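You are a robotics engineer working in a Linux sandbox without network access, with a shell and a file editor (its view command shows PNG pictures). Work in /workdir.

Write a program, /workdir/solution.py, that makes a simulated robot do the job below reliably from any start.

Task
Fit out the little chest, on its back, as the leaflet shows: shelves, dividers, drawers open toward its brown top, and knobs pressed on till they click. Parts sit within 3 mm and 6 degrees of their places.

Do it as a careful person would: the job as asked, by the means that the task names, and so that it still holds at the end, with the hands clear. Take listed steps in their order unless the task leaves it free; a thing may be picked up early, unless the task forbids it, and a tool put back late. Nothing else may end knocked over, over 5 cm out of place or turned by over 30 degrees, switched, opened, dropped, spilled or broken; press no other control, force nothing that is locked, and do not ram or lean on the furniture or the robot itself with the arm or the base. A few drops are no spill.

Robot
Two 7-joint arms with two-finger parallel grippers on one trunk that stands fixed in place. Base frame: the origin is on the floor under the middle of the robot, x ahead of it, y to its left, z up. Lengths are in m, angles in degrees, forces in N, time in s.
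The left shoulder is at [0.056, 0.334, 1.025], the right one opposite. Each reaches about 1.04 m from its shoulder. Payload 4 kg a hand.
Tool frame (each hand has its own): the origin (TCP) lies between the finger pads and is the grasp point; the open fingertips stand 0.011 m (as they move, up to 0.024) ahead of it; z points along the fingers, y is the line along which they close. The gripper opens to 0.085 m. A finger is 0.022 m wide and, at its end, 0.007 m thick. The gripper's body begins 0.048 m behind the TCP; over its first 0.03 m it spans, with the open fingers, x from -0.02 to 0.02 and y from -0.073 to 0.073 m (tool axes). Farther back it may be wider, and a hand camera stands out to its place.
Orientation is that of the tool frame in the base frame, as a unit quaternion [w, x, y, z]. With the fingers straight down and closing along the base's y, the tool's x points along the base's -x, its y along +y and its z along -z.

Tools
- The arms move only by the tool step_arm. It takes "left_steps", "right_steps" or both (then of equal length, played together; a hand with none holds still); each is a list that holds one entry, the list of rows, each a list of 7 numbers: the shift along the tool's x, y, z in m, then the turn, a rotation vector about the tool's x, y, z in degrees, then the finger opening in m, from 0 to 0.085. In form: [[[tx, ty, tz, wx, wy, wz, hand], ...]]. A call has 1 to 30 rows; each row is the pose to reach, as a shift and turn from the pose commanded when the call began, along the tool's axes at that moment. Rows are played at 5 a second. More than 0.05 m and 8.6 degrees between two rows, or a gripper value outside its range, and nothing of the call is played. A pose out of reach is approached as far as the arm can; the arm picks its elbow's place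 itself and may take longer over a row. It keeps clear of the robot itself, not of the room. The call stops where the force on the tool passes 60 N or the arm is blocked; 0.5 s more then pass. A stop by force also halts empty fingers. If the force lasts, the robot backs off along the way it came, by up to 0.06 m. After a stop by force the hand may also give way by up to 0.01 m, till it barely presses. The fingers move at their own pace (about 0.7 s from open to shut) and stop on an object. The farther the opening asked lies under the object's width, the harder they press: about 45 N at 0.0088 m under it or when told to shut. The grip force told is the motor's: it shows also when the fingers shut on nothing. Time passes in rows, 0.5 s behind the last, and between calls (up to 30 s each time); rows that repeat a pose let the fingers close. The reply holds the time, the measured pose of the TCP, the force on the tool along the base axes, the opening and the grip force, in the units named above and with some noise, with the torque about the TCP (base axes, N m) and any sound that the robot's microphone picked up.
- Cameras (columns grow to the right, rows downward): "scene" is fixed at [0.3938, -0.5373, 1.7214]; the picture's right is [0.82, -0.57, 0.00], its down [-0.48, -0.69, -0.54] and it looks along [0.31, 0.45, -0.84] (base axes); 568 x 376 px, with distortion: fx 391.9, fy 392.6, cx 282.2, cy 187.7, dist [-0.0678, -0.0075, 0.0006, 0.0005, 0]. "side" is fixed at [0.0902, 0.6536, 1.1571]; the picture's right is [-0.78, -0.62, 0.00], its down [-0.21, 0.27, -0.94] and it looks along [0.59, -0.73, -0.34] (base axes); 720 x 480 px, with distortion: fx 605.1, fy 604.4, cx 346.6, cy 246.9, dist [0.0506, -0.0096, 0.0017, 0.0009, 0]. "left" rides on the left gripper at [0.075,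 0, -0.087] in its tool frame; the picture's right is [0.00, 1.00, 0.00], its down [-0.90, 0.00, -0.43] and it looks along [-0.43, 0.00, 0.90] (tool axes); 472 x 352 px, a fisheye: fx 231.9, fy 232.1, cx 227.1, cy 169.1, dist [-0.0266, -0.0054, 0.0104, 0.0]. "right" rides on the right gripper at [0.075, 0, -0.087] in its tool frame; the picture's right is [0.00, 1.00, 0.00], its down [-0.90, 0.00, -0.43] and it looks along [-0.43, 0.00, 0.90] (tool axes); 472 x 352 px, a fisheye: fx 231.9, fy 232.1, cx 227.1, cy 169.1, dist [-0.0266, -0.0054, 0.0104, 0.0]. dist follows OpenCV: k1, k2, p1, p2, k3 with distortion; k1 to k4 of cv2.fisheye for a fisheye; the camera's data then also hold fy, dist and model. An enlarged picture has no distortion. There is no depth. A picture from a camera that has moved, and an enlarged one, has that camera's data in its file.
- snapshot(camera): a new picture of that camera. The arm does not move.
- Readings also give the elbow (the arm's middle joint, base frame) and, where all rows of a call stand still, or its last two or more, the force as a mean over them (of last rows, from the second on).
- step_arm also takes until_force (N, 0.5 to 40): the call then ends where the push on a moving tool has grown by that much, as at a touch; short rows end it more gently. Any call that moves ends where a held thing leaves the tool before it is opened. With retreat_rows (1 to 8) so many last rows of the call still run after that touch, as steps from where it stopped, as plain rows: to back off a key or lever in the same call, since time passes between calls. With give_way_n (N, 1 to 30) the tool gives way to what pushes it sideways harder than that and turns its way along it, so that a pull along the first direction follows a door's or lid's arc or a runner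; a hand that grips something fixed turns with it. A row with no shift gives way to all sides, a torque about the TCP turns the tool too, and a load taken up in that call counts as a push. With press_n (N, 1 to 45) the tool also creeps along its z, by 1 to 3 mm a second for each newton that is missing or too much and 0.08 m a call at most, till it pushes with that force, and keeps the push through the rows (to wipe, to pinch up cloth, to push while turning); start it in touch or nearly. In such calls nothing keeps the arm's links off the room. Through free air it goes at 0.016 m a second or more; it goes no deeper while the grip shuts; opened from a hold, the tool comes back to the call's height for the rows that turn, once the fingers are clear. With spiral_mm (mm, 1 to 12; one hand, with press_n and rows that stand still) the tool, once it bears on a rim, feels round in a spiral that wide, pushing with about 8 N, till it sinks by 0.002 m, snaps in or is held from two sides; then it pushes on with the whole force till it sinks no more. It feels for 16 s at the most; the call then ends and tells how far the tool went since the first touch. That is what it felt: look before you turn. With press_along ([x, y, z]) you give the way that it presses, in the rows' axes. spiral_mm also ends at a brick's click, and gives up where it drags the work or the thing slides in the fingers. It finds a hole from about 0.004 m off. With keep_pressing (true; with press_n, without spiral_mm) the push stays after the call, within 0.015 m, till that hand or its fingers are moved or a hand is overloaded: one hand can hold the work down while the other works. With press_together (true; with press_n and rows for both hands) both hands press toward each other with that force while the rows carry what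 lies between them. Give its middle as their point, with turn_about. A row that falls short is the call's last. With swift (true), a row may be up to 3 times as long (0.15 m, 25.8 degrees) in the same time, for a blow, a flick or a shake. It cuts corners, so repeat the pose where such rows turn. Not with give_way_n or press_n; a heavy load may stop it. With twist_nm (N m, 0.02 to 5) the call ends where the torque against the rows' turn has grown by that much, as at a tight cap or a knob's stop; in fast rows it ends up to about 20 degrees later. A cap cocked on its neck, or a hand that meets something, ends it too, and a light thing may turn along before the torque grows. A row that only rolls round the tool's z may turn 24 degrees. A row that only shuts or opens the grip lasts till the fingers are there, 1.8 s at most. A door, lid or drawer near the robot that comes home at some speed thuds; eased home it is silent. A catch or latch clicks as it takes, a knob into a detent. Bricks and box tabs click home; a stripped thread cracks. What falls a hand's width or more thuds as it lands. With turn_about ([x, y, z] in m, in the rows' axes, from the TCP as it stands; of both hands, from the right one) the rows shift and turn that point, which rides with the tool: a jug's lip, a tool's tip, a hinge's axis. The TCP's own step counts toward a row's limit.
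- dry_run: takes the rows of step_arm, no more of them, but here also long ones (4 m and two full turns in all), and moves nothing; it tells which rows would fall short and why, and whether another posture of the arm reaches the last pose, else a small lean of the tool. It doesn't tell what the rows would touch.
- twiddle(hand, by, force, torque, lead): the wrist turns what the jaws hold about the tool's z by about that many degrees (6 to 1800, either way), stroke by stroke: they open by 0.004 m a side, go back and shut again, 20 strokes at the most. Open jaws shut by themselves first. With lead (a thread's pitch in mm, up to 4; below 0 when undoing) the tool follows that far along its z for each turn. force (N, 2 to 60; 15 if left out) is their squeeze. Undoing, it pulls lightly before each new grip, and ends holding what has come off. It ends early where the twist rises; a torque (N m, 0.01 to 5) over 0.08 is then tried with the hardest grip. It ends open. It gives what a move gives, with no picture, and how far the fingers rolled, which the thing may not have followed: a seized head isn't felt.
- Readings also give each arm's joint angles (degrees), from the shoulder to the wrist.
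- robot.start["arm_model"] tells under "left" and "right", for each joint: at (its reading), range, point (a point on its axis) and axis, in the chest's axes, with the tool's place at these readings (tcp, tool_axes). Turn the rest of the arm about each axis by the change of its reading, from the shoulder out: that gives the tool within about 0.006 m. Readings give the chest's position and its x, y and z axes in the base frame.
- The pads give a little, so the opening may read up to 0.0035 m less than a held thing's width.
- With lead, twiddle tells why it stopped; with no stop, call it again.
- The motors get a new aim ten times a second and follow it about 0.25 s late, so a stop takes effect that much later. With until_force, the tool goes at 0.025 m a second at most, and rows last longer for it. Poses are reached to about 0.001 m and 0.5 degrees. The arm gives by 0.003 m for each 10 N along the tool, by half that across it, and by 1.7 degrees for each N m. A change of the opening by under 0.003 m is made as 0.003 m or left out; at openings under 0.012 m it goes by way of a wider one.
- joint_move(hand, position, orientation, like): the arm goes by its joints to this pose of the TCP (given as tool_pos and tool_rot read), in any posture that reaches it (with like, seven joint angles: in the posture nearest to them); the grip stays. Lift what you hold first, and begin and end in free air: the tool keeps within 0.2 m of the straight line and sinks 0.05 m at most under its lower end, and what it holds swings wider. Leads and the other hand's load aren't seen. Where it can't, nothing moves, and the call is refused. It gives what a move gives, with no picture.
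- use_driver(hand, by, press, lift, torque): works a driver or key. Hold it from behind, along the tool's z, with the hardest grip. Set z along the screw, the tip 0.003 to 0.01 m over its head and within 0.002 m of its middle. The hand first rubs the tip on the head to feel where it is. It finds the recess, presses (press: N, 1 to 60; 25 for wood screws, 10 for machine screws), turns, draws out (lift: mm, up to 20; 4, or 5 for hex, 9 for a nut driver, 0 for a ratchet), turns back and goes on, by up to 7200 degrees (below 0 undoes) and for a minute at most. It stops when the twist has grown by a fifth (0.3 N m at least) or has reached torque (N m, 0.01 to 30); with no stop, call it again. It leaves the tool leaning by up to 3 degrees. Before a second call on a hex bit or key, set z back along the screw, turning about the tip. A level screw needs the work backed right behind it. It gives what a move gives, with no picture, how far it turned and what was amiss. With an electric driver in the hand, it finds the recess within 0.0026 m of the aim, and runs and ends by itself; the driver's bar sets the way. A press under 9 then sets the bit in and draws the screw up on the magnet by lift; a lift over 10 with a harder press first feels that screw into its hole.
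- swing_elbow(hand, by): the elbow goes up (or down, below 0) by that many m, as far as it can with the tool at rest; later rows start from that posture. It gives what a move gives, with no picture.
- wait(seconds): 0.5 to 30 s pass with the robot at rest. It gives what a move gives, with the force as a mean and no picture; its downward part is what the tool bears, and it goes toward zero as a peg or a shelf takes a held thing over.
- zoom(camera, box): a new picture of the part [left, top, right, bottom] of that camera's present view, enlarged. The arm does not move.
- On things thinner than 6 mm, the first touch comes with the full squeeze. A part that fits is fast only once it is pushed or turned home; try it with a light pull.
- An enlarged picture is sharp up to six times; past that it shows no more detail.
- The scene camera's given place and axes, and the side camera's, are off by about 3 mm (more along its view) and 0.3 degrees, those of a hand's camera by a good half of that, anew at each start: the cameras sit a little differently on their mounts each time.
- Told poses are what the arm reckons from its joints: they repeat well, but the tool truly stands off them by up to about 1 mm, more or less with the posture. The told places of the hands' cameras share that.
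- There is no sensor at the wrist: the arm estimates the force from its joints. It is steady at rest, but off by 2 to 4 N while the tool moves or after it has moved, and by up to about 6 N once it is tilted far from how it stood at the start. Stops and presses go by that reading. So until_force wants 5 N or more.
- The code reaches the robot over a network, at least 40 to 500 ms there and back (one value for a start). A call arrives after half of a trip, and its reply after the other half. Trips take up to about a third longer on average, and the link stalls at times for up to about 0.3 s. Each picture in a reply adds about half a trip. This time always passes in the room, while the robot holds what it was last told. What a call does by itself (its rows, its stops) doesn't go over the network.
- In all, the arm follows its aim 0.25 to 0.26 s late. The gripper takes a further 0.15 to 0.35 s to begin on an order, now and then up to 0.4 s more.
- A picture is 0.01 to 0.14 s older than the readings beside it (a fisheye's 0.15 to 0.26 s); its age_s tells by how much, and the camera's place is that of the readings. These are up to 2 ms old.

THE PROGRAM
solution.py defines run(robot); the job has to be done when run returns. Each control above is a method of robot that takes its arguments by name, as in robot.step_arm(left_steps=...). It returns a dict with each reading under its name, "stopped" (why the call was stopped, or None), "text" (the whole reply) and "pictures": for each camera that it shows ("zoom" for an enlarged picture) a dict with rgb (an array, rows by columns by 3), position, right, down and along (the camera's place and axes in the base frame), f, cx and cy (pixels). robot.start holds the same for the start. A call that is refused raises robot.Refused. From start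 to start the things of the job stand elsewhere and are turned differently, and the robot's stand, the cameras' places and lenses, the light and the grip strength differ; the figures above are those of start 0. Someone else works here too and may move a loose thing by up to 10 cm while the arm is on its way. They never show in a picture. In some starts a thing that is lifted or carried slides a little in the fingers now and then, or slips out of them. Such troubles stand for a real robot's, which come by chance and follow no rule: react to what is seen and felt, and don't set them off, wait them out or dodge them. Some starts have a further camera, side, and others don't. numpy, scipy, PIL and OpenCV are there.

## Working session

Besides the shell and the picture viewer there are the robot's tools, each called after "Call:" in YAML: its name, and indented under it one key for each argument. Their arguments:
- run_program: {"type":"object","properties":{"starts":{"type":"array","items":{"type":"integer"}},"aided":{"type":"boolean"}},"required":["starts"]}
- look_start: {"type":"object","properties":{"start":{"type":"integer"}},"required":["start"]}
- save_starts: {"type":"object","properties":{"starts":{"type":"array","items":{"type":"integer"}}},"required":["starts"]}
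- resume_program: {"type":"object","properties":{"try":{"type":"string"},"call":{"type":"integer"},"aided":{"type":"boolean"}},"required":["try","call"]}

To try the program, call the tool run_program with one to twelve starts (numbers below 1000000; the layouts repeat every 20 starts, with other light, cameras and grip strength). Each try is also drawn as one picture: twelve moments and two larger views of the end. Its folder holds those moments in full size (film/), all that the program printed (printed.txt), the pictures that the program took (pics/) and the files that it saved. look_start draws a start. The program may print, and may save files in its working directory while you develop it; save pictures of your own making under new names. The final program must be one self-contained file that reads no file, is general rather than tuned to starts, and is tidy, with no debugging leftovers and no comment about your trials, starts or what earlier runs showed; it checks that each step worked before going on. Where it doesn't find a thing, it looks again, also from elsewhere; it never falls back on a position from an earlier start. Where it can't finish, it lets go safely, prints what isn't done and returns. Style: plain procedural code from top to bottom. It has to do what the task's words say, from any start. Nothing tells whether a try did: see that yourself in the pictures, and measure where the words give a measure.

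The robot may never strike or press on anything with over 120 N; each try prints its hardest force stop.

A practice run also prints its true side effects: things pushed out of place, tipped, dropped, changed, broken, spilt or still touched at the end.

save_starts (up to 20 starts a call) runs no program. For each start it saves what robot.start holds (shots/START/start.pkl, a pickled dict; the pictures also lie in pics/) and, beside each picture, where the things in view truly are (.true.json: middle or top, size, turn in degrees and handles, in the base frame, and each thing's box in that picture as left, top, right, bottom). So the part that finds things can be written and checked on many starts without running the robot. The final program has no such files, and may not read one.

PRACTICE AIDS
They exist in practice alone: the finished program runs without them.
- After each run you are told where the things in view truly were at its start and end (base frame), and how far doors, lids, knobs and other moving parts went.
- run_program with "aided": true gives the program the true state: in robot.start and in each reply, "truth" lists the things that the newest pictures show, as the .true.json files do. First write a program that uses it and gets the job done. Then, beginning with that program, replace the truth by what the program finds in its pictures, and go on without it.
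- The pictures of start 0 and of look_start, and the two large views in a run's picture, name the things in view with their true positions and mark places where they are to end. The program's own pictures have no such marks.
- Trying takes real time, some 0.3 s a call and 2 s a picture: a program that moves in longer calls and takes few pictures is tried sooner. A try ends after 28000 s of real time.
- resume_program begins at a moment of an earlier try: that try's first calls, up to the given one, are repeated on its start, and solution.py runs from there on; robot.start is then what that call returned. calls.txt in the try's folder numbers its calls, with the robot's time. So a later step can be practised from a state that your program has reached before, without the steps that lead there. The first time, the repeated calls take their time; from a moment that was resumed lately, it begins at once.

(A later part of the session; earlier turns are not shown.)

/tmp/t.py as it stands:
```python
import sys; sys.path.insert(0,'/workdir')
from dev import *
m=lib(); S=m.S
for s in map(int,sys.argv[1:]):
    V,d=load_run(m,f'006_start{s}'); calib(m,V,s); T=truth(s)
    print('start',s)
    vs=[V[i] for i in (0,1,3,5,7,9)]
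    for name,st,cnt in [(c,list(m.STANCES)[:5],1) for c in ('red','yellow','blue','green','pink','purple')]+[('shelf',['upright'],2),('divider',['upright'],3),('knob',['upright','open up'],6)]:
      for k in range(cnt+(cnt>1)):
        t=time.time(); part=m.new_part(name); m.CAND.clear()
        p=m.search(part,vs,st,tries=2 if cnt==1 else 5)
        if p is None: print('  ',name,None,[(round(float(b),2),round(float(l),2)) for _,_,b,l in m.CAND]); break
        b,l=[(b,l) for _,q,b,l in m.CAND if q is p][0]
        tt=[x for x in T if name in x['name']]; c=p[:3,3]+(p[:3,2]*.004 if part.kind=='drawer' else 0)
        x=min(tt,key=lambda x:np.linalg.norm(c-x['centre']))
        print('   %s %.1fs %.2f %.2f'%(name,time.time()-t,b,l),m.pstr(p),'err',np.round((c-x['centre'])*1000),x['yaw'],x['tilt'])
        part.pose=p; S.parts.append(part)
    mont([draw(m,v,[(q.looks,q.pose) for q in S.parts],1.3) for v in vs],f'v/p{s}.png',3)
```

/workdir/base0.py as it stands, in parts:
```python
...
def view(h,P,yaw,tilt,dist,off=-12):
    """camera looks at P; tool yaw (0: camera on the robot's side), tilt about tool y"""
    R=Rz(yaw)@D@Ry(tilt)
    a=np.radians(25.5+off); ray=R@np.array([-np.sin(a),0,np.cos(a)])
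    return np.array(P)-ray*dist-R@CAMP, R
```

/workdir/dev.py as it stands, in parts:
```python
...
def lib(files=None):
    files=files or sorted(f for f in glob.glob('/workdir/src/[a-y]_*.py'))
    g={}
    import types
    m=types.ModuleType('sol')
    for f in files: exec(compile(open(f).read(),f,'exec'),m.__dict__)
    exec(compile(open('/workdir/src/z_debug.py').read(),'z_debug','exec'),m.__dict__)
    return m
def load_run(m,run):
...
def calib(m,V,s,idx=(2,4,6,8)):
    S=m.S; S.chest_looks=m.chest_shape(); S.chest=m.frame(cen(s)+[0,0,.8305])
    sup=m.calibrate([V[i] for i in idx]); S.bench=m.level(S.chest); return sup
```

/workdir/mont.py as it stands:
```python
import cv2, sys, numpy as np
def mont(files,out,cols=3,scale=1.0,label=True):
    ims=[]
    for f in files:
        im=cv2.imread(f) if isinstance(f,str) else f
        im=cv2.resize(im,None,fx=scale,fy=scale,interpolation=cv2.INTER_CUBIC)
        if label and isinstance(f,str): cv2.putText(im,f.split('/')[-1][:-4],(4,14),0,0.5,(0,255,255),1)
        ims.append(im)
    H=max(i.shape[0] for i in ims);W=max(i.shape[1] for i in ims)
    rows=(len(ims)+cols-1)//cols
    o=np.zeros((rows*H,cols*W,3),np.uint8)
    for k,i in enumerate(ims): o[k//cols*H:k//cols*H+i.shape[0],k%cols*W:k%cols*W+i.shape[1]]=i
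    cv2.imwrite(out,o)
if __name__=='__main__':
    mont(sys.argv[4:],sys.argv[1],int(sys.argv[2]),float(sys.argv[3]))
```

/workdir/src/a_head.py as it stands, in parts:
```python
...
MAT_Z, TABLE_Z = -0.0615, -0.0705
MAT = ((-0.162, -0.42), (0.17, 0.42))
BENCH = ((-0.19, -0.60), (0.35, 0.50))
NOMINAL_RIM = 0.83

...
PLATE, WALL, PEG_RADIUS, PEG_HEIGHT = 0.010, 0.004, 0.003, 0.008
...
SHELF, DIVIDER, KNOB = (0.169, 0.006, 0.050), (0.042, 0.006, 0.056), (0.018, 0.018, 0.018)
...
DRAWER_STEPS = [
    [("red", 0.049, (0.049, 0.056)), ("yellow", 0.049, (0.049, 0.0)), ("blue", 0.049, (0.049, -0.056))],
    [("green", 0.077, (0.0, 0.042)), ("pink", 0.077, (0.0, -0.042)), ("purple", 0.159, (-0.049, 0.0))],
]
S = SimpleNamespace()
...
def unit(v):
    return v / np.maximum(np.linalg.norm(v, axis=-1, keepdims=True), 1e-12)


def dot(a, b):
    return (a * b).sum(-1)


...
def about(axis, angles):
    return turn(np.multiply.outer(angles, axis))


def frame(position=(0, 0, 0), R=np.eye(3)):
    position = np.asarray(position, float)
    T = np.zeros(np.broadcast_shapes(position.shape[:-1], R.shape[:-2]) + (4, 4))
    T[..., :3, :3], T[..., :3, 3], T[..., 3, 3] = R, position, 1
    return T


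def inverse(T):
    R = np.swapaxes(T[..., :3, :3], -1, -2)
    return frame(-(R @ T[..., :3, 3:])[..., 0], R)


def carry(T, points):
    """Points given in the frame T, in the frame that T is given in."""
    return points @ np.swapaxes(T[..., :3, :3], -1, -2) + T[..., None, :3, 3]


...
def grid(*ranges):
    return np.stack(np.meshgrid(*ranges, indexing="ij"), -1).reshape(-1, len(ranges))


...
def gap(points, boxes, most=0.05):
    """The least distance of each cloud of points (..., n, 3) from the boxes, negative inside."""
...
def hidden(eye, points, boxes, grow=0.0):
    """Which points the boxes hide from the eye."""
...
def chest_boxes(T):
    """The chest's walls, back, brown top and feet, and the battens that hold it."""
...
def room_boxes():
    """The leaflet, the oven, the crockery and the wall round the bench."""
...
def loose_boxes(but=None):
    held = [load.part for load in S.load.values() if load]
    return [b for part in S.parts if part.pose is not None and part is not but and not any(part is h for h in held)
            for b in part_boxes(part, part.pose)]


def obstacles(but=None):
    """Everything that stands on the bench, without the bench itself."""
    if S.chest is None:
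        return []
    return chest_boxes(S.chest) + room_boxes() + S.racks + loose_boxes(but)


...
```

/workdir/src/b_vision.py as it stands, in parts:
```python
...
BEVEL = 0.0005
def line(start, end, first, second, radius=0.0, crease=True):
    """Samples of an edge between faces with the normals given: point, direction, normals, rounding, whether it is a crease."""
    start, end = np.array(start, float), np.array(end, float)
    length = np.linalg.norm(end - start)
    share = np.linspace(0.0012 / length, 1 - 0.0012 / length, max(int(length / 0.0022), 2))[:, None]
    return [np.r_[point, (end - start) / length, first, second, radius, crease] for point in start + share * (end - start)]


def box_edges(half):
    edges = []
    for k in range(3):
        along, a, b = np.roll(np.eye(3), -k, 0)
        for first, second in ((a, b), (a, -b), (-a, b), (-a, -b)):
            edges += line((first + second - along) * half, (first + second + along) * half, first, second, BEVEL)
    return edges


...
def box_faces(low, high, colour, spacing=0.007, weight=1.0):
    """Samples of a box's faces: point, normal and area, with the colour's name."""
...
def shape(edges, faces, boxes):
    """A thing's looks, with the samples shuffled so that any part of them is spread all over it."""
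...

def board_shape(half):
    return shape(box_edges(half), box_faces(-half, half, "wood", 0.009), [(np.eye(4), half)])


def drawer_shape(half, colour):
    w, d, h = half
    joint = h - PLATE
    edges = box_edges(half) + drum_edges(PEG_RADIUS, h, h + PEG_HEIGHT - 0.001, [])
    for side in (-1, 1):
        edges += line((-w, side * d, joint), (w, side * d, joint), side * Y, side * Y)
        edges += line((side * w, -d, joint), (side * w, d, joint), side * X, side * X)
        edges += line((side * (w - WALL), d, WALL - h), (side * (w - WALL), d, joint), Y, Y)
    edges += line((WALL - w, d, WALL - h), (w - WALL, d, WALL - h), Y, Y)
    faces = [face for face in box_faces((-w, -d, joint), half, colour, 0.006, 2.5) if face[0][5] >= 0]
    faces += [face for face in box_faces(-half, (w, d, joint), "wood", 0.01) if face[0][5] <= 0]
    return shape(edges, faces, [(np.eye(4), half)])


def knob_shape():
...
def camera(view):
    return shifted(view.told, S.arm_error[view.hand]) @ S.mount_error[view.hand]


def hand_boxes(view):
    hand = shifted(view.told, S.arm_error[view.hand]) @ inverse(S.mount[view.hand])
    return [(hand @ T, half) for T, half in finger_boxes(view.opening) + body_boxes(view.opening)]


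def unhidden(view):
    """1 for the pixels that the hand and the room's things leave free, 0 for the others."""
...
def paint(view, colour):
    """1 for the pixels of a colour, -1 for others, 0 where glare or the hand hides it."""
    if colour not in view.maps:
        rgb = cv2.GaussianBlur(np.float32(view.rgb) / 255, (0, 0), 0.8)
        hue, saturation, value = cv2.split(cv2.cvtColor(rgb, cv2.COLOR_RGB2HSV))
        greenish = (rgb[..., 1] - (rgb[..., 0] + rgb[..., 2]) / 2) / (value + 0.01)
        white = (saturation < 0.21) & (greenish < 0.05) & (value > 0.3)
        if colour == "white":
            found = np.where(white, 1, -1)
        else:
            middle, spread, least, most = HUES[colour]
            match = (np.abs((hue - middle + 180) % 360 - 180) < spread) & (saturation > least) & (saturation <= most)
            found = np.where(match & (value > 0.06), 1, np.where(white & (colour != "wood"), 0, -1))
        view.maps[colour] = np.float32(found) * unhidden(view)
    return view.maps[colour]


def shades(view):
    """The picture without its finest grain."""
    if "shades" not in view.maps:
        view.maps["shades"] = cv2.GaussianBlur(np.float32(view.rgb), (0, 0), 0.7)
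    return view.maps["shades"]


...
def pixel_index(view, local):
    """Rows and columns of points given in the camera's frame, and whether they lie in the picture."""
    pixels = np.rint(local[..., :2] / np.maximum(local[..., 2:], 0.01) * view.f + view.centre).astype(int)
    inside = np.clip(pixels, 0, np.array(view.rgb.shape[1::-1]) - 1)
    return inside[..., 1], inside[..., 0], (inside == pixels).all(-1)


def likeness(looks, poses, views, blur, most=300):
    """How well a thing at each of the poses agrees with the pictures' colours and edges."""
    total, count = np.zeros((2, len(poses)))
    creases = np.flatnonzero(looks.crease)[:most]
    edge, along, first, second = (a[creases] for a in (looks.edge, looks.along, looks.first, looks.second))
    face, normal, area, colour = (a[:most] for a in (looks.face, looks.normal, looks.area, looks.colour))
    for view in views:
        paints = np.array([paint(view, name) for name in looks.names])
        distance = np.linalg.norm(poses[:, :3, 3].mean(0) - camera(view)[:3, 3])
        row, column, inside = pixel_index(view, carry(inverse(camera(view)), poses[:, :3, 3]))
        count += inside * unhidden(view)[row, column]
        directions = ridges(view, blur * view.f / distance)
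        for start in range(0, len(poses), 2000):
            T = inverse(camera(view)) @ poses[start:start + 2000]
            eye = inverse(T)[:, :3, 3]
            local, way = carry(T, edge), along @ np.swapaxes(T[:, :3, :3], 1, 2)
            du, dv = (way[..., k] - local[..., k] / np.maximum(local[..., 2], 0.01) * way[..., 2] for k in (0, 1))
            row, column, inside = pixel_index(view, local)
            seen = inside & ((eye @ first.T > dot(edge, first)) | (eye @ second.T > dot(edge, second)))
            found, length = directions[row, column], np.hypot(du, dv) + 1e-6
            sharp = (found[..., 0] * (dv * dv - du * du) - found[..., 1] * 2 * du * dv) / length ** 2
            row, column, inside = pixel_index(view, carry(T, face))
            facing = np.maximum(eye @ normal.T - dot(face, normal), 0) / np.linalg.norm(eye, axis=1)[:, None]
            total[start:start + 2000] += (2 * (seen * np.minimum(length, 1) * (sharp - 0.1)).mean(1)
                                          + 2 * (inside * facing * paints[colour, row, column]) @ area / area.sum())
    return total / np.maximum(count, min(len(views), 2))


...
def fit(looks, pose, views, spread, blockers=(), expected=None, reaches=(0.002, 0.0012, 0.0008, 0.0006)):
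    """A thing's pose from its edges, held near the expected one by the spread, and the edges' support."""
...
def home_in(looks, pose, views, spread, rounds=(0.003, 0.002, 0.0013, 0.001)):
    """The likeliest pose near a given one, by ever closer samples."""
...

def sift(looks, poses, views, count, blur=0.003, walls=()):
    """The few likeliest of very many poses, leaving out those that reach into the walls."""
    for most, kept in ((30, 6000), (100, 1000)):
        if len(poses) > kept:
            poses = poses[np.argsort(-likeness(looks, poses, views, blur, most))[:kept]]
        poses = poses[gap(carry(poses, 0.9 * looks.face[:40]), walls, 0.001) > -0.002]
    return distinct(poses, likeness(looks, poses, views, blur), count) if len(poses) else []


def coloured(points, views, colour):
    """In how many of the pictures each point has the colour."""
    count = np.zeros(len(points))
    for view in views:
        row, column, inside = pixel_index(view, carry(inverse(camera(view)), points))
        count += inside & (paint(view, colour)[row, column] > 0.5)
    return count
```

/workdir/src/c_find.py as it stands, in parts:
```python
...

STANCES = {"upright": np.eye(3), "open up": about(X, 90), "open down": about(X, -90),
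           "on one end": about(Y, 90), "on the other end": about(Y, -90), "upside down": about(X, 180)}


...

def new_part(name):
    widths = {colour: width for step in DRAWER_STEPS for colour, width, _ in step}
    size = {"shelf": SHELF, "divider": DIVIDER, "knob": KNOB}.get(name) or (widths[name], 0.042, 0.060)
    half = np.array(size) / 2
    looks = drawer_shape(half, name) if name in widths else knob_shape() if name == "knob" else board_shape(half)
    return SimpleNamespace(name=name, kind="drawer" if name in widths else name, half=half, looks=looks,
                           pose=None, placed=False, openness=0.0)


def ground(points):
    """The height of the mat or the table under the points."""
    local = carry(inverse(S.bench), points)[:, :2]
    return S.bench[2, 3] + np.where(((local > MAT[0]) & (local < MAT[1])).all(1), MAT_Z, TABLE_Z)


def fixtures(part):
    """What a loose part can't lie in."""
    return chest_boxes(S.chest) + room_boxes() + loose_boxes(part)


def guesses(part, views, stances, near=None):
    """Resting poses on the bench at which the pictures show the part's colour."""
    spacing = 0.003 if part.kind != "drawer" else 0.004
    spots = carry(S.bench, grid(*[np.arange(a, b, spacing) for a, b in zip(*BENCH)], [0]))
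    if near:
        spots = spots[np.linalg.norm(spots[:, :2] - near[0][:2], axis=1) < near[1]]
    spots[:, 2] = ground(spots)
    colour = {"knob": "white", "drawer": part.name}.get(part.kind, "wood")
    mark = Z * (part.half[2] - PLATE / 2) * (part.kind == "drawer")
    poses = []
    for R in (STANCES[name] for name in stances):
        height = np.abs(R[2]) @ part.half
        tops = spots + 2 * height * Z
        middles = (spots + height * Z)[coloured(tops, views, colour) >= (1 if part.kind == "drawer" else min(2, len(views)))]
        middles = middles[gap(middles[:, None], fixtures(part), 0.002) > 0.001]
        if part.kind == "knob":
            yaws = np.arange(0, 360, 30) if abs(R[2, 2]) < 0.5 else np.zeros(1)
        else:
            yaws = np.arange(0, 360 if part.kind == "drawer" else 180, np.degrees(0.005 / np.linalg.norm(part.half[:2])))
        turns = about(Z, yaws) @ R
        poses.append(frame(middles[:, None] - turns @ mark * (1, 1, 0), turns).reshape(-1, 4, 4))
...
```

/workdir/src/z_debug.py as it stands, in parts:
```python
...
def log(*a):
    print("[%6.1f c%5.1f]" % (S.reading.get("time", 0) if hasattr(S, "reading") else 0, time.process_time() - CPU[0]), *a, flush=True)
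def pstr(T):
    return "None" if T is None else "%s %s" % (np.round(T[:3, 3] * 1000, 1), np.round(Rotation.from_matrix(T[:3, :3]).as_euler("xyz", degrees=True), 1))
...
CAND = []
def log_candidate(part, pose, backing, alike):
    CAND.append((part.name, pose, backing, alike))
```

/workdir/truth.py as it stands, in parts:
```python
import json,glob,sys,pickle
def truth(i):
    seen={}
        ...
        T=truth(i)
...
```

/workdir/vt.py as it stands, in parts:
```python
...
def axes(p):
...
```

View /workdir/v/a.png

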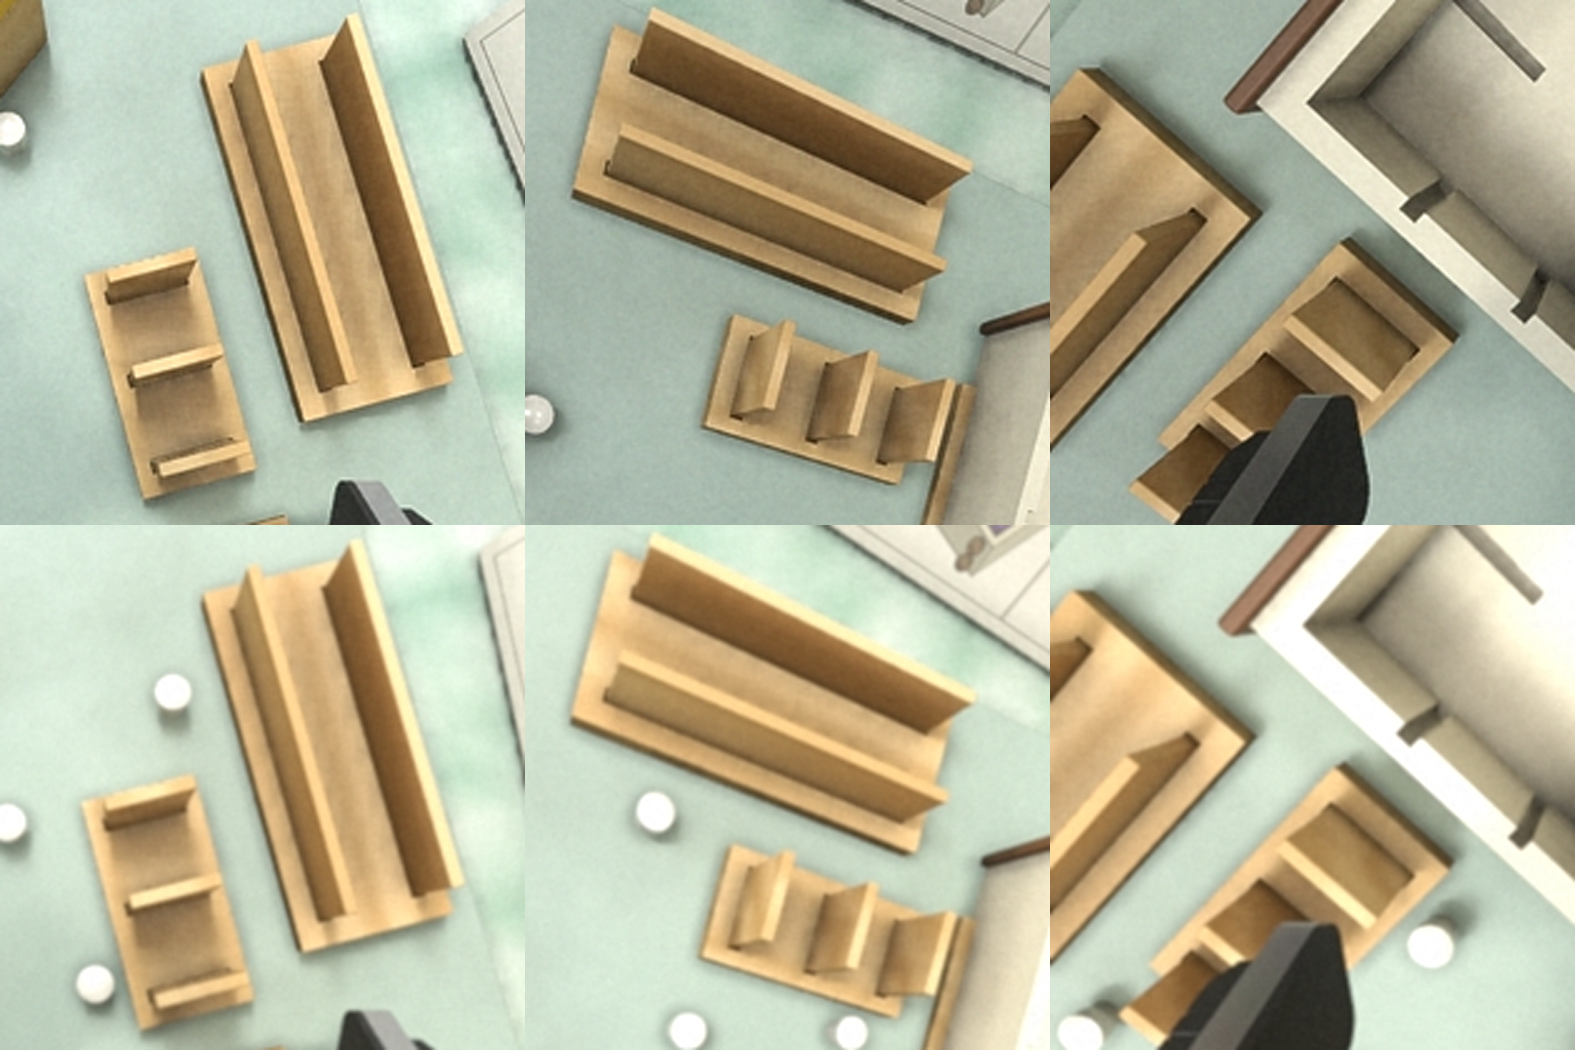

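```bash
cd /workdir && python3 - <<'EOF'
s=open('src/b_vision.py').read()
s=s.replace('''def board_shape(half):
    return shape(box_edges(half), box_faces(-half, half, "wood", 0.009), [(np.eye(4), half)])
''','''def board_shape(half, standing=True, sunk=0.0):
    """A board, of which a rack hides so much; one that stands is lit on top and shaded on its sides."""
    low = sunk * Z - half
    faces = box_faces(low, half, "shaded" if standing else "wood", 0.008)
    if standing:
        faces = [face for face in faces if face[0][5] == 0] + [face for face in box_faces(low, half, "lit", 0.003, 5) if face[0][5] > 0]
    return shape(box_edges(low, half), faces, [(np.eye(4), half)])
''')
s=s.replace('''def box_edges(half):
    edges = []
''','''def box_edges(low, high):
    edges, middle, half = [], (low + high) / 2, (high - low) / 2
''').replace('edges += line((first + second - along) * half, (first + second + along) * half, first, second, BEVEL)','edges += line(middle + (first + second - along) * half, middle + (first + second + along) * half, first, second, BEVEL)')
s=s.replace('edges = box_edges(half) +','edges = box_edges(-half, half) +')
s=s.replace('''        if colour == "white":
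            found = np.where(white, 1, -1)
''','''        if colour == "white":
            found = np.where(white, 1, -1)
        elif colour in ("lit", "shaded"):
            wood = np.float32(paint(view, "wood") > 0)
            around = [cv2.GaussianBlur(image, (0, 0), 0.05 * view.f) + 1e-6 for image in (wood * value, wood)]
            light = np.tanh(7 * (value * around[1] / around[0] - 1))
            found = np.where(wood > 0, light if colour == "lit" else -light, -1)
''')
s=s.replace('''    for view in views:
        paints = np.array([paint(view, name) for name in looks.names])
        distance = np.linalg.norm(poses[:, :3, 3].mean(0) - camera(view)[:3, 3])
        row, column, inside = pixel_index(view, carry(inverse(camera(view)), poses[:, :3, 3]))
        count += inside * unhidden(view)[row, column]
''','''    for view in views:
        row, column, inside = pixel_index(view, carry(inverse(camera(view)), poses[:, :3, 3]))
        if len(views) > 1 and not inside.any():
            continue
        count += inside * unhidden(view)[row, column]
        paints = np.array([paint(view, name) for name in looks.names])
        distance = np.linalg.norm(poses[:, :3, 3].mean(0) - camera(view)[:3, 3])
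''')
s=s.replace('''        for start in range(0, len(poses), 2000):
            T = inverse(camera(view)) @ poses[start:start + 2000]
''','''        for start in range(0, len(poses), 500):
            T = inverse(camera(view)) @ poses[start:start + 500]
''').replace('total[start:start + 2000] += (2','total[start:start + 500] += (2').replace('''                                          + 2 * (inside''','''                                         + 2 * (inside''')
s=s.replace('''    for most, kept in ((30, 6000), (100, 1000)):''','''    for most, kept in ((25, 3000), (80, 400)):''')
open('src/b_vision.py','w').write(s)
s=open('src/c_find.py').read()
i=s.index('def new_part'); 
s=s[:i]+'''def new_part(name):
    widths = {colour: width for step in DRAWER_STEPS for colour, width, _ in step}
    half = np.array({"shelf": SHELF, "divider": DIVIDER, "knob": KNOB}.get(name) or (widths[name], 0.042, 0.060)) / 2
    kind = "drawer" if name in widths else "knob" if name == "knob" else "board"
    looks = drawer_shape(half, name) if kind == "drawer" else knob_shape() if kind == "knob" else board_shape(half, sunk=RACK)
    return SimpleNamespace(name=name, kind=kind, half=half, looks=looks, pose=None, placed=False, openness=0.0)


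def ground(points):
    """The height of the mat or the table under the points."""
    local = carry(inverse(S.bench), points)[:, :2]
    return S.bench[2, 3] + np.where(((local > MAT[0]) & (local < MAT[1])).all(1), MAT_Z, TABLE_Z)


def fixtures(part):
    """What a loose part can't lie in."""
    return chest_boxes(S.chest) + room_boxes() + loose_boxes(part)


def guesses(part, views, R, near=None):
    """Poses at which the part could rest on the bench, turned by R and any yaw, as far as its colour tells."""
    spacing = 0.004 if part.kind == "drawer" else 0.003
    spots = carry(S.bench, grid(*[np.arange(a, b, spacing) for a, b in zip(*BENCH)], [0]))
    if near:
        spots = spots[np.linalg.norm(spots[:, :2] - near[0][:2], axis=1) < near[1]]
    height = np.abs(R[2]) @ part.half
    spots[:, 2] = ground(spots) + 2 * height
    colour = {"knob": "white", "drawer": part.name}.get(part.kind) or ("lit" if R[2, 2] > 0.9 else "wood")
    spots = spots[coloured(spots, views, colour) >= (1 if part.kind == "drawer" else min(2, len(views)))]
    spots = spots[gap(spots[:, None] - height * Z, fixtures(part), 0.002) > 0.001]
    if part.kind == "knob":
        return frame(spots[:, None] - height * Z, about(Z, np.arange(0, 360, 30 if abs(R[2, 2]) < 0.5 else 360)) @ R).reshape(-1, 4, 4)
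    step = np.degrees(0.004 / np.linalg.norm(part.half[:2]))
    turns = about(Z, np.arange(0, 360 if part.kind == "drawer" else 180, step)) @ R
    ends = [spots[:, None] + turns @ X * (1, 1, 0) * share * part.half[0] for share in (-0.7, -0.35, 0.35, 0.7)]
    likely = sum(coloured(end, views, colour) > 0 for end in ends) >= 3
    mark = (part.half[2] - PLATE / 2 if part.kind == "drawer" else part.half[2] * R[2, 2]) * Z
    return frame(spots[:, None] - height * Z - turns @ mark * (1, 1, 0), turns)[likely]


def leeway(part, pose):
    """How far a part that rests somewhere may differ from a guess, along its own axes."""
    turning = np.degrees(0.003 / np.linalg.norm(part.half[:2]))
    leaning = {"drawer": (7, 7, 7), "knob": (4, 4, 4), "board": (2, 1, 1)}[part.kind]
    up = np.abs(pose[2, :3])
    return np.r_[np.full(3, 0.003 if part.kind == "drawer" else 0.002), up * turning + (1 - up) * leaning]


def settle(part, pose, views):
    """Improve a guess at a part's pose, and tell its edges' support and its likeness."""
    spread = leeway(part, pose)
    pose = home_in(part.looks, pose, views, spread)
    pose, backing = fit(part.looks, pose, views, 1.5 * spread, chest_boxes(S.chest) + loose_boxes(part))
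    return pose, backing, likeness(part.looks, pose[None], views, 0.001)[0]


def search(part, views, stances, near=None):
    """The likeliest resting pose of a part in the pictures, or None."""
    blur = 0.003 if part.kind == "drawer" else 0.002
    poses = [pose for R in stances for pose in sift(part.looks, guesses(part, views, R, near), views, 3, blur, fixtures(part))]
    if not poses:
        return None
    rough = likeness(part.looks, np.array(poses), views, blur)
    best = 0, None
    for k in np.argsort(-rough)[:6]:
        pose, backing, alike = settle(part, poses[k], views)
        log_candidate(part, pose, backing, alike)  #DBG
        free = gap(carry(pose, 0.9 * part.looks.face), fixtures(part), 0.001) > -0.002
        if free and backing > 0.5 and alike > 0.3 and backing + 0.4 * alike > best[0]:
            best = backing + 0.4 * alike, pose
    return best[1]
'''
s=s.replace('''STANCES = {"upright": np.eye(3), "open up": about(X, 90), "open down": about(X, -90),
           "on one end": about(Y, 90), "on the other end": about(Y, -90), "upside down": about(X, 180)}
''','''# The ways in which parts may rest.
STANCES = {"drawer": [np.eye(3), about(X, 90), about(X, -90), about(Y, 90), about(Y, -90)],
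           "knob": [np.eye(3), about(X, 90), about(X, 180)],
           "board": [np.eye(3), about(X, 4.5), about(X, -4.5)]}
''')
open('src/c_find.py','w').write(s)
s=open('src/b_vision.py').read()
s=s.replace("count = np.zeros(len(points))\n    for view in views:\n        row","count = np.zeros(points.shape[:-1])\n    for view in views:\n        row")
open('src/b_vision.py','w').write(s)
s=open('src/a_head.py').read()
s=s.replace('NOMINAL_RIM = 0.83','NOMINAL_RIM, RACK = 0.83, 0.010')
open('src/a_head.py','w').write(s)
s=open('/tmp/t.py').read()
s=s.replace("p=m.search(part,vs,st,tries=2 if cnt==1 else 5)","p=m.search(part,vs,m.STANCES[part.kind])").replace("        b,l=[","        if part.kind!='board' and k not in (0,5): part.pose=p; S.parts.append(part); continue\n        b,l=[")
open('/tmp/t.py','w').write(s)
EOF
(python3 /tmp/t.py 16 17 > /tmp/o1 &  python3 /tmp/t.py 11 12 > /tmp/o2; wait); cat /tmp/o1 /tmp/o2
```

```text
start 16
   red 2.5s 0.89 0.75 [ 572.3 -580.5  780. ] [ 89.8   0.3 -14. ] err [ 1.  1. -1.] -14.0 90
   yellow 2.2s 0.70 0.33 [496.3 242.2 797.8] [ -1.2  -0.9 -48.9] err [ 0. -1. -1.] -48.0 0
   blue 3.5s 0.72 0.67 [ 615.  -270.5  798.5] [-0.4  0.3  0.4] err [ 0. -0. -1.] 0.0 0
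   green 2.7s 0.81 0.65 [ 446.9 -498.3  797.7] [ -0.6   0.2 152.1] err [ 1. -0. -1.] -28.0 0
   pink 4.4s 0.76 0.85 [ 520.5 -285.6  798.1] [  0.5  -0.2 -89.1] err [ 0. -1. -1.] -90.0 0
   purple 10.3s 0.77 1.15 [ 752.4 -353.7  796.9] [ 0.5  0.5 61.6] err [ 0. -1. -2.] -118.0 0
   shelf 3.2s 0.88 1.38 [714.8 144.3 793.1] [-0.9 -0.6 90.3] err [-0. -1. -1.] -90.0 0
   shelf 3.3s 0.88 1.29 [664.6 144.5 793.3] [ 0. -0. 90.] err [-0. -1. -1.] -90.0 0
   shelf None [(0.87, 1.29), (0.85, 1.27), (0.88, 1.23), (0.88, 1.29), (0.56, 1.2), (0.84, 1.27)]
   divider 2.0s 0.76 0.76 [590.3  88.9 794.7] [-1.3  0.  -0.1] err [ 0. -1. -2.] -90.0 0
   divider 2.4s 0.72 0.76 [589.5  45.7 796.6] [ 0.7  0.6 -0.3] err [-1.  1. -0.] -90.0 0
   divider 2.4s 0.68 0.80 [590.1 134.5 795.1] [  0.6  -0.5 179.9] err [ 0. -0. -2.] -90.0 0
   divider 2.4s 0.56 0.38 [559.4  85.6 791.9] [-4.1  1.2 89.5] err [-31.  -4.  -5.] -90.0 0
   knob 2.7s 0.75 1.02 [537.2 157.5 777.5] [6.2 1.  2.4] err [-80. -54.  -1.] -133.0 0
   knob 3.0s 0.65 0.92 [422.1 178.5 778.6] [ 7.4 11.8  6.4] err [-1.  0.  1.] -77.0 0
   knob None [(0.43, 0.95), (0.39, 0.86), (0.43, 0.85), (0.17, 0.46), (0.14, 0.51), (0.1, 0.49)]
start 17
   red 3.1s 0.82 0.81 [ 515.8 -376.9  797. ] [   0.2    0.3 -175.2] err [ 1.  1. -2.] -175.0 0
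   yellow 2.4s 0.72 0.64 [563.1 101.8 797.9] [-0.1  0.2 67.2] err [ 0.  1. -1.] 67.0 0
   blue 2.8s 0.80 0.75 [ 665.  -269.   797.5] [0.  0.1 0.1] err [-0.  1. -2.] 0.0 0
   green 2.6s 0.77 0.74 [ 672.4 -499.2  796.1] [  0.9   0.6 -30.3] err [ 0.  1. -3.] -30.0 0
   pink 4.3s 0.74 0.61 [ 570.6 -284.4  797.1] [  0.2  -0.2 -89.5] err [ 1.  1. -2.] -90.0 0
   purple 10.2s 0.81 1.16 [ 781.2 -321.7  796. ] [ 0.7  0.1 80.7] err [ 0.  0. -3.] -99.0 0
   shelf 3.2s 0.88 1.34 [764.1 145.4 792.5] [-0.7 -0.6 90.4] err [-1.  0. -2.] -90.0 0
   shelf 3.2s 0.89 1.27 [714.2 145.7 792.2] [-0.  -0.6 90.3] err [-1.  1. -2.] -90.0 0
   shelf 2.9s 0.59 0.47 [ 757.  -318.   791.3] [ 2.2 -0.2 80.9] err [  -8. -463.   -3.] -90.0 0
   divider 2.2s 0.67 0.69 [638.3  94.1 796. ] [ 5.2  2.7 -2.2] err [-2.  4. -1.] -90.0 0
   divider 2.7s 0.63 0.63 [639.5  45.9 795.4] [-1.7  0.3 -0.5] err [-0.  1. -2.] -90.0 0
   divider 2.4s 0.59 0.69 [639.3 136.  795.4] [   0.1    0.  -179.9] err [-1.  1. -2.] -90.0 0
   divider None [(0.64, 0.68), (0.44, 0.44), (0.57, 0.62), (0.57, 0.64), (0.5, 0.45), (0.5, 0.57)]
   knob 2.2s 0.66 0.87 [516.5 214.8 778.1] [ 2.2  2.5 -9.9] err [ -9. -43.   0.] 169.0 0
   knob 1.9s 0.65 0.76 [ 740.2 -432.7  773.5] [170.   -1.5  -6. ] err [ 0. -1. -4.] 38.0 0
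   knob None [(0.09, 0.29), (0.06, 0.36), (0.08, 0.24), (0.03, 0.43), (0.07, 0.37), (0.03, 0.35)]
start 11
   red 3.1s 0.77 0.76 [ 622.5 -387.   794.8] [ -0.8 -19.2 102.9] err [-0.  1. -1.] 103.0 19
   yellow 2.5s 0.60 0.62 [538.  195.4 801.6] [  -0.6    0.2 -130.5] err [-0.  1.  3.] -131.0 0
   blue 3.4s 0.67 0.67 [ 716.  -118.9  800.8] [-0.4  0.4 -0.4] err [1. 1. 2.] 0.0 0
   green 3.9s 0.76 0.67 [ 593.4 -264.9  798.1] [   0.3    0.3 -113.6] err [-1.  1. -1.] -114.0 0
   pink 4.1s 0.67 0.92 [ 719.6 -206.2  800.4] [ 0.3  0.8 99.9] err [1. 1. 1.] 100.0 0
   purple 10.7s 0.74 1.10 [ 856.5 -141.4  801.9] [  2.4  -5.6 155.8] err [-0.  1.  4.] 156.0 6
   shelf 2.9s 0.80 1.50 [765.1 294.7 793. ] [ 0.4  0.5 89.7] err [ 0. -0. -1.] -90.0 0
   shelf 2.5s 0.69 0.85 [816.6 294.8 791.5] [-0.2 -1.1 90.4] err [ 2. -0. -3.] -90.0 0
   shelf None [(0.69, 0.85), (0.7, 0.85), (0.57, 0.75), (0.57, 0.7), (0.54, 0.68), (0.64, 1.33)]
   divider 1.9s 0.81 0.72 [689.  240.1 796.9] [-0.5  0.7 -0.5] err [-1.  0. -0.] -90.0 0
   divider 2.0s 0.73 0.73 [689.2 285.5 797.7] [ 0.   0.2 -0.6] err [-1.  0.  1.] -90.0 0
   divider 1.8s 0.74 0.70 [688.8 195.6 797.6] [ 0.   1.  -0.9] err [-1.  1.  1.] -90.0 0
   divider None [(0.44, 0.61), (0.45, 0.77), (0.44, 0.58), (0.66, 0.73), (0.44, 0.43), (0.5, 0.21)]
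   knob 2.2s 0.64 0.83 [644.  208.3 779.5] [-3.4 -2.4 -4.7] err [ 23. -90.   2.] -59.0 0
   knob 2.4s 0.55 0.65 [ 838.4 -302.1  778.9] [-3.4  2.4 -1.2] err [-1.  1.  1.] 53.0 0
   knob None [(0.15, 0.37), (0.04, 0.38), (0.01, 0.41), (0.0, 0.41), (0.17, 0.34), (0.04, 0.39)]
start 12
   red 3.2s 0.78 0.81 [ 496.6 -264.7  797.7] [  -0.1    0.  -155.1] err [ 2. -1. -1.] -155.0 0
   yellow 1.7s 0.57 0.35 [592.9 387.3 799.7] [   1.3   -1.1 -143.7] err [-0. -2.  1.] 37.0 0
   blue 2.6s 0.79 0.58 [ 484.7 -349.9  797.3] [ -0.    0.8 131.7] err [ 2. -1. -2.] -49.0 0
   green 3.3s 0.78 0.90 [ 583.9 -391.9  798.1] [-0.3 -0.3 44.7] err [ 2.  0. -1.] 44.0 0
   pink 3.9s 0.78 0.73 [ 571.3 -185.6  797.7] [ 0.   0.2 90.1] err [ 1. -1. -1.] -90.0 0
   purple 8.2s 0.81 1.18 [ 779.6 -197.3  797.9] [  0.6   0.2 115.9] err [ 1. -0. -1.] -64.0 0
   shelf 2.7s 0.87 1.46 [713.9 245.3 794.2] [-0.1 -0.2 90.3] err [-1.  0.  0.] -90.0 0
   shelf 2.5s 0.86 1.07 [764.1 245.2 793.6] [-0.7 -0.7 90.6] err [-1.  0. -0.] -90.0 0
   shelf None [(0.87, 1.46), (0.79, 1.32), (0.75, 1.44), (0.82, 1.39), (0.42, 1.09), (0.31, 0.56)]
   divider 2.3s 0.76 0.78 [640.5 189.7 794.4] [-0.3 -0.2 -0.3] err [ 1. -0. -3.] -90.0 0
   divider 2.0s 0.72 0.79 [639.8 235.2 794.6] [ 0.6  0.5 -0.2] err [-0.  0. -2.] -90.0 0
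   divider 2.2s 0.74 0.72 [640.6 144.4 794.4] [-0.9 -0.4  0. ] err [ 1. -1. -3.] -90.0 0
   divider 2.2s 0.56 0.42 [611.2 202.5 785.9] [-5.6 -0.1 91.3] err [-29.  13. -11.] -90.0 0
   knob 1.6s 0.70 0.79 [ 767.9 -338.6  776.8] [ 2.1  2.9 -3.5] err [ 1.  0. -1.] -176.0 0
   knob 1.6s 0.57 0.68 [ 700.5 -430.   767.6] [-1.5 -3.7 -3.3] err [ 1. -0. -1.] 8.0 90
   knob None [(0.0, 0.22), (0.0, 0.28), (0.08, 0.36), (0.0, 0.34), (0.01, 0.23), (0.05, 0.17)]
```

```bash
cd /workdir && python3 - <<'EOF'
s=open('src/b_vision.py').read()
s=s.replace('''def sift(looks, poses, views, count, blur=0.003, walls=()):
    """The few likeliest of very many poses, leaving out those that reach into the walls."""''','''def sift(looks, poses, views, count, blur, allowed=None):
    """The few likeliest of very many poses, among those that are allowed."""''')
s=s.replace('''        poses = poses[gap(carry(poses, 0.9 * looks.face[:40]), walls, 0.001) > -0.002]
''','''        if allowed:
            poses = poses[allowed(poses)]
''')
open('src/b_vision.py','w').write(s)
s=open('src/c_find.py').read()
s=s.replace('''def fixtures(part):
    """What a loose part can't lie in."""
    return chest_boxes(S.chest) + room_boxes() + loose_boxes(part)
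''','''def vacant(part, poses):
    """Whether the part could lie at the poses without reaching into other things."""
    core = grid(np.linspace(-0.8, 0.8, 9), (-0.5, 0.5), (-0.5, 0.6)) * part.half
    return gap(carry(poses, core), chest_boxes(S.chest) + room_boxes() + loose_boxes(part), 0.002) > 0.0005
''')
s=s.replace('''    spots = spots[gap(spots[:, None] - height * Z, fixtures(part), 0.002) > 0.001]
''','''    spots = spots[gap(spots[:, None] - height * Z, obstacles(part), 0.002) > 0]
''')
s=s.replace('''    poses = [pose for R in stances for pose in sift(part.looks, guesses(part, views, R, near), views, 3, blur, fixtures(part))]
''','''    poses = [pose for R in stances
             for pose in sift(part.looks, guesses(part, views, R, near), views, 3, blur, lambda T: vacant(part, T))]
''')
s=s.replace('''        free = gap(carry(pose, 0.9 * part.looks.face), fixtures(part), 0.001) > -0.002
        if free and backing''','''        if vacant(part, pose) and backing''')
s+='''

def hollowness(part, view):
    """Above 0 where a picture shows the drawer open toward its +y, below 0 for its -y, 0 where it doesn't tell."""
    w, d, h = part.half
    eye = camera(view)[:3, 3]
    facing = dot(unit(eye - part.pose[:3, 3]), part.pose[:3, 1])
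    side, heights, widths = np.sign(facing), np.linspace(0.012 - h, h - PLATE - 0.006, 12), np.linspace(0.012 - w, w - 0.012, 16)
    rim, inside = (carry(part.pose, np.r_[grid((inset - w, w - inset), [side * d], heights), grid(widths, [side * d], [inset - h])])
                   for inset in (WALL / 2, WALL + 0.003))
    seen = ~hidden(eye, rim, hand_boxes(view) + obstacles(part), 0.001)
    light = []
    for points in (rim, inside):
        row, column, within = pixel_index(view, carry(inverse(camera(view)), points))
        light.append(np.log(shades(view)[row, column].mean(1) + 10))
        seen &= within
    if abs(facing) < 0.3 or seen.sum() < 20:
        return 0.0
    return side * (np.abs(light[0] - light[1])[seen].mean() - 0.12)
'''
open('src/c_find.py','w').write(s)
EOF
cat > /tmp/t.py <<'EOF'
import sys; sys.path.insert(0,'/workdir')
from dev import *
m=lib(); S=m.S; ims=[]
for s in map(int,sys.argv[1:]):
    V,d=load_run(m,f'006_start{s}'); calib(m,V,s); T=truth(s)
    print('start',s)
    order=[t for t in T if 'little' in t['name']]
    for t in order:
      name=t['name'].split()[0]; part=m.new_part(name); c=np.array(t['centre'])
      for v in V[10:22]:
        L=m.carry(m.inverse(m.camera(v)),c[None])[0]; u=L[:2]/L[2]*v.f+v.centre
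        if np.abs(u-236).max()>45: continue
        t0=time.time(); m.CAND.clear(); p=m.search(part,[v],m.STANCES['drawer'],(c,0.05))
        if p is None: print(name,'NONE',[(round(float(b),2),round(float(l),2)) for _,_,b,l in m.CAND]); continue
        b,l=[(b,l) for _,q,b,l in m.CAND if q is p][0]; part.pose=p; h=m.hollowness(part,v)
        facing=m.dot(m.unit(m.camera(v)[:3,3]-p[:3,3]),p[:3,1])
        if h<0: p=p@m.frame(R=m.about(m.Z,180))
        print('   %s %.1fs %.2f %.2f'%(name,time.time()-t0,b,l),'face %.2f contrast %.2f'%(abs(facing),h*np.sign(facing)+.12),m.pstr(p),'err',np.round((p[:3,3]+p[:3,2]*.004-c)*1000),t['yaw'],t['tilt'])
EOF
(python3 /tmp/t.py 16 17 > /tmp/o1 &  python3 /tmp/t.py 11 12 > /tmp/o2; wait); cat /tmp/o1 /tmp/o2
```

```text
start 16
   red 0.6s 0.88 0.81 face 0.82 contrast 0.96 [ 571.8 -582.6  778.9] [ 89.4   0.1 -14. ] err [ 1. -1. -2.] -14.0 90
   red 0.4s 0.85 0.98 face 0.94 contrast 1.20 [ 571.5 -581.1  779.9] [ 89.5   1.1 -14. ] err [ 1.  0. -1.] -14.0 90
   yellow 0.6s 0.87 0.92 face 0.51 contrast 0.57 [494.6 241.8 797.3] [ -0.6   0.  -48.6] err [-1. -1. -2.] -48.0 0
   yellow 0.6s 0.90 0.88 face 0.57 contrast 0.04 [497.2 243.5 796.8] [ -0.7   0.1 -48.4] err [ 1.  1. -2.] -48.0 0
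   blue 0.7s 0.93 1.03 face 0.56 contrast 0.40 [ 615.4 -271.8  797.5] [ 0.4 -0.   0. ] err [ 0. -2. -2.] 0.0 0
   blue 0.6s 0.92 0.86 face 0.53 contrast 0.05 [ 614.3 -268.3  796.7] [-0.7  0.  -0.1] err [-1.  2. -2.] 0.0 0
   green 0.8s 0.92 1.13 face 0.53 contrast 0.40 [ 445.9 -499.7  797.4] [  0.4   0.  -27.9] err [-0. -2. -2.] -28.0 0
   green 0.8s 0.91 1.00 face 0.53 contrast 0.02 [ 447.  -496.9  796.9] [ -0.7  -0.  -27.9] err [ 1.  1. -2.] -28.0 0
   pink 0.8s 0.89 1.11 face 0.53 contrast 0.51 [ 518.8 -285.4  797.2] [  0.4  -0.1 -89.9] err [-1. -0. -2.] -90.0 0
   pink 0.8s 0.91 1.08 face 0.56 contrast 0.02 [ 522.  -285.1  797.3] [ -0.4  -0.  -89.9] err [ 2. -0. -2.] -90.0 0
   purple 0.8s 0.77 1.14 face 0.26 contrast 0.12 [ 752.7 -350.3  794.4] [   0.9   -2.1 -117.8] err [ 1.  3. -5.] -118.0 0
   purple 0.6s 0.79 1.16 face 0.52 contrast 0.02 [ 753.3 -353.7  798. ] [  -0.3   -0.2 -118.4] err [ 1. -1. -1.] -118.0 0
start 17
   red 0.6s 0.68 0.69 face 0.57 contrast 0.39 [ 512.6 -374.6  795.4] [   0.5   -4.3 -173.3] err [-2.  4. -4.] -175.0 0
   yellow 0.6s 0.90 1.13 face 0.55 contrast 0.51 [563.6 100.3 796.2] [ 0.2 -0.1 67.1] err [ 1. -1. -3.] 67.0 0
   yellow 0.6s 0.92 0.83 face 0.52 contrast 0.05 [560.7 101.9 795.7] [-0.4  0.  66.9] err [-2.  1. -3.] 67.0 0
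   blue 0.6s 0.94 0.99 face 0.53 contrast 0.35 [ 665.3 -271.1  795.9] [ 0.5  0.2 -0.1] err [ 0. -1. -3.] 0.0 0
blue NONE [(0.4, 0.09), (0.44, 0.07), (0.28, 0.05), (0.48, 0.0), (0.42, 0.11), (0.26, 0.1)]
   green 0.8s 0.93 1.20 face 0.57 contrast 0.51 [ 671.6 -500.7  796. ] [  0.5   0.3 -30.3] err [-0. -1. -3.] -30.0 0
   green 0.8s 0.91 1.00 face 0.52 contrast 0.03 [ 673.7 -497.   795.6] [ -0.5   0.2 -30.3] err [ 2.  3. -3.] -30.0 0
   pink 0.8s 0.92 1.08 face 0.53 contrast 0.55 [ 568.6 -284.6  796.1] [  0.2   0.1 -90. ] err [-1.  0. -3.] -90.0 0
   pink 0.8s 0.87 0.99 face 0.55 contrast 0.04 [ 572.4 -284.4  795.7] [  0.7  -0.2 -90.1] err [ 2.  1. -3.] -90.0 0
   purple 0.6s 0.87 1.18 face 0.54 contrast 0.02 [ 782.1 -320.6  796.3] [ -0.6   0.  -99.2] err [ 1.  1. -3.] -99.0 0
start 11
   red 0.7s 0.86 1.13 face 0.56 contrast 0.54 [ 624.  -387.3  796.3] [ -0.  -19.3 102.4] err [1. 0. 0.] 103.0 19
   red 0.7s 0.83 1.01 face 0.51 contrast 0.03 [ 621.1 -388.4  795.2] [  0.6 -19.  102.4] err [-2. -1. -1.] 103.0 19
   yellow 0.7s 0.88 1.02 face 0.56 contrast 0.60 [538.  194.9 799.6] [   0.1    0.  -130.7] err [-0.  1.  1.] -131.0 0
   yellow 0.6s 0.86 1.04 face 0.55 contrast 0.04 [537.8 194.3 799.9] [  -0.2   -0.2 -131. ] err [-0.  0.  1.] -131.0 0
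   blue 0.7s 0.92 1.03 face 0.60 contrast 0.38 [ 714.5 -120.5  798.6] [ 0.6  0.  -0.3] err [-0. -1. -0.] 0.0 0
   blue 0.6s 0.91 0.81 face 0.52 contrast 0.05 [ 715.8 -118.9  799.6] [-0.6 -0.1 -0.5] err [1. 1. 1.] 0.0 0
   green 0.8s 0.89 1.19 face 0.57 contrast 0.49 [ 593.8 -265.5  799.7] [   0.6    0.2 -114. ] err [-0.  0.  1.] -114.0 0
   green 0.8s 0.82 1.03 face 0.56 contrast 0.02 [ 594.5 -266.8  799.3] [  -0.2    0.2 -114.1] err [ 0. -1.  0.] -114.0 0
   pink 0.8s 0.90 1.18 face 0.54 contrast 0.40 [ 720.1 -208.1  799.8] [  0.2  -0.2 100.3] err [ 1. -1.  1.] 100.0 0
   pink 0.7s 0.88 1.04 face 0.20 contrast 0.12 [ 718.7 -206.6  798.2] [  0.4  -0.2 -79.7] err [-0.  0. -1.] 100.0 0
   purple 0.7s 0.81 1.26 face 0.56 contrast 0.40 [ 856.8 -138.   796.8] [  2.1  -5.9 155.9] err [ 0.  4. -1.] 156.0 6
start 12
   red 0.7s 0.89 1.04 face 0.58 contrast 0.59 [ 494.3 -262.9  796.6] [   0.5    0.  -155.2] err [-1.  1. -2.] -155.0 0
   red 0.7s 0.92 0.93 face 0.58 contrast 0.05 [ 496.1 -265.3  797.2] [  -0.4    0.  -155.1] err [ 1. -1. -2.] -155.0 0
   yellow 0.6s 0.91 0.97 face 0.51 contrast 0.62 [593.7 387.2 796.7] [ 0.3 -0.  37.3] err [ 1. -2. -2.] 37.0 0
   yellow 0.6s 0.92 0.73 face 0.52 contrast 0.08 [592.3 389.7 797.3] [-0.5  0.  37.5] err [-1.  1. -2.] 37.0 0
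   blue 0.7s 0.89 1.07 face 0.56 contrast 0.37 [ 482.6 -350.4  797. ] [  0.5  -0.2 -48.5] err [-0. -1. -2.] -49.0 0
   blue 0.7s 0.74 0.91 face 0.57 contrast 0.04 [ 483.6 -348.2  796.9] [ -0.6  -0.2 -48.7] err [ 1.  1. -2.] -49.0 0
   green 0.9s 0.90 1.20 face 0.49 contrast 0.33 [ 583.2 -393.4  797.2] [ 0.5 -0.2 44.5] err [ 1. -1. -2.] 44.0 0
   green 0.8s 0.88 1.04 face 0.53 contrast 0.02 [ 581.3 -392.   796.8] [-0.7 -0.  44.4] err [-1.  0. -2.] 44.0 0
   pink 0.8s 0.88 1.15 face 0.53 contrast 0.45 [ 569.1 -185.7  796.5] [  0.6   0.  -89.8] err [-1. -1. -2.] -90.0 0
   pink 0.8s 0.90 1.07 face 0.56 contrast 0.01 [ 571.8 -184.9  797.6] [ -0.2  -0.1 -89.9] err [ 2.  0. -1.] -90.0 0
   purple 0.8s 0.82 1.17 face 0.14 contrast 0.12 [ 779.6 -198.2  796.6] [  0.4  -1.  -63.9] err [ 1. -1. -2.] -64.0 0
   purple 0.7s 0.82 1.25 face 0.53 contrast 0.02 [ 779.6 -196.9  797.6] [ -0.5  -0.1 -64. ] err [ 1.  0. -1.] -64.0 0
```

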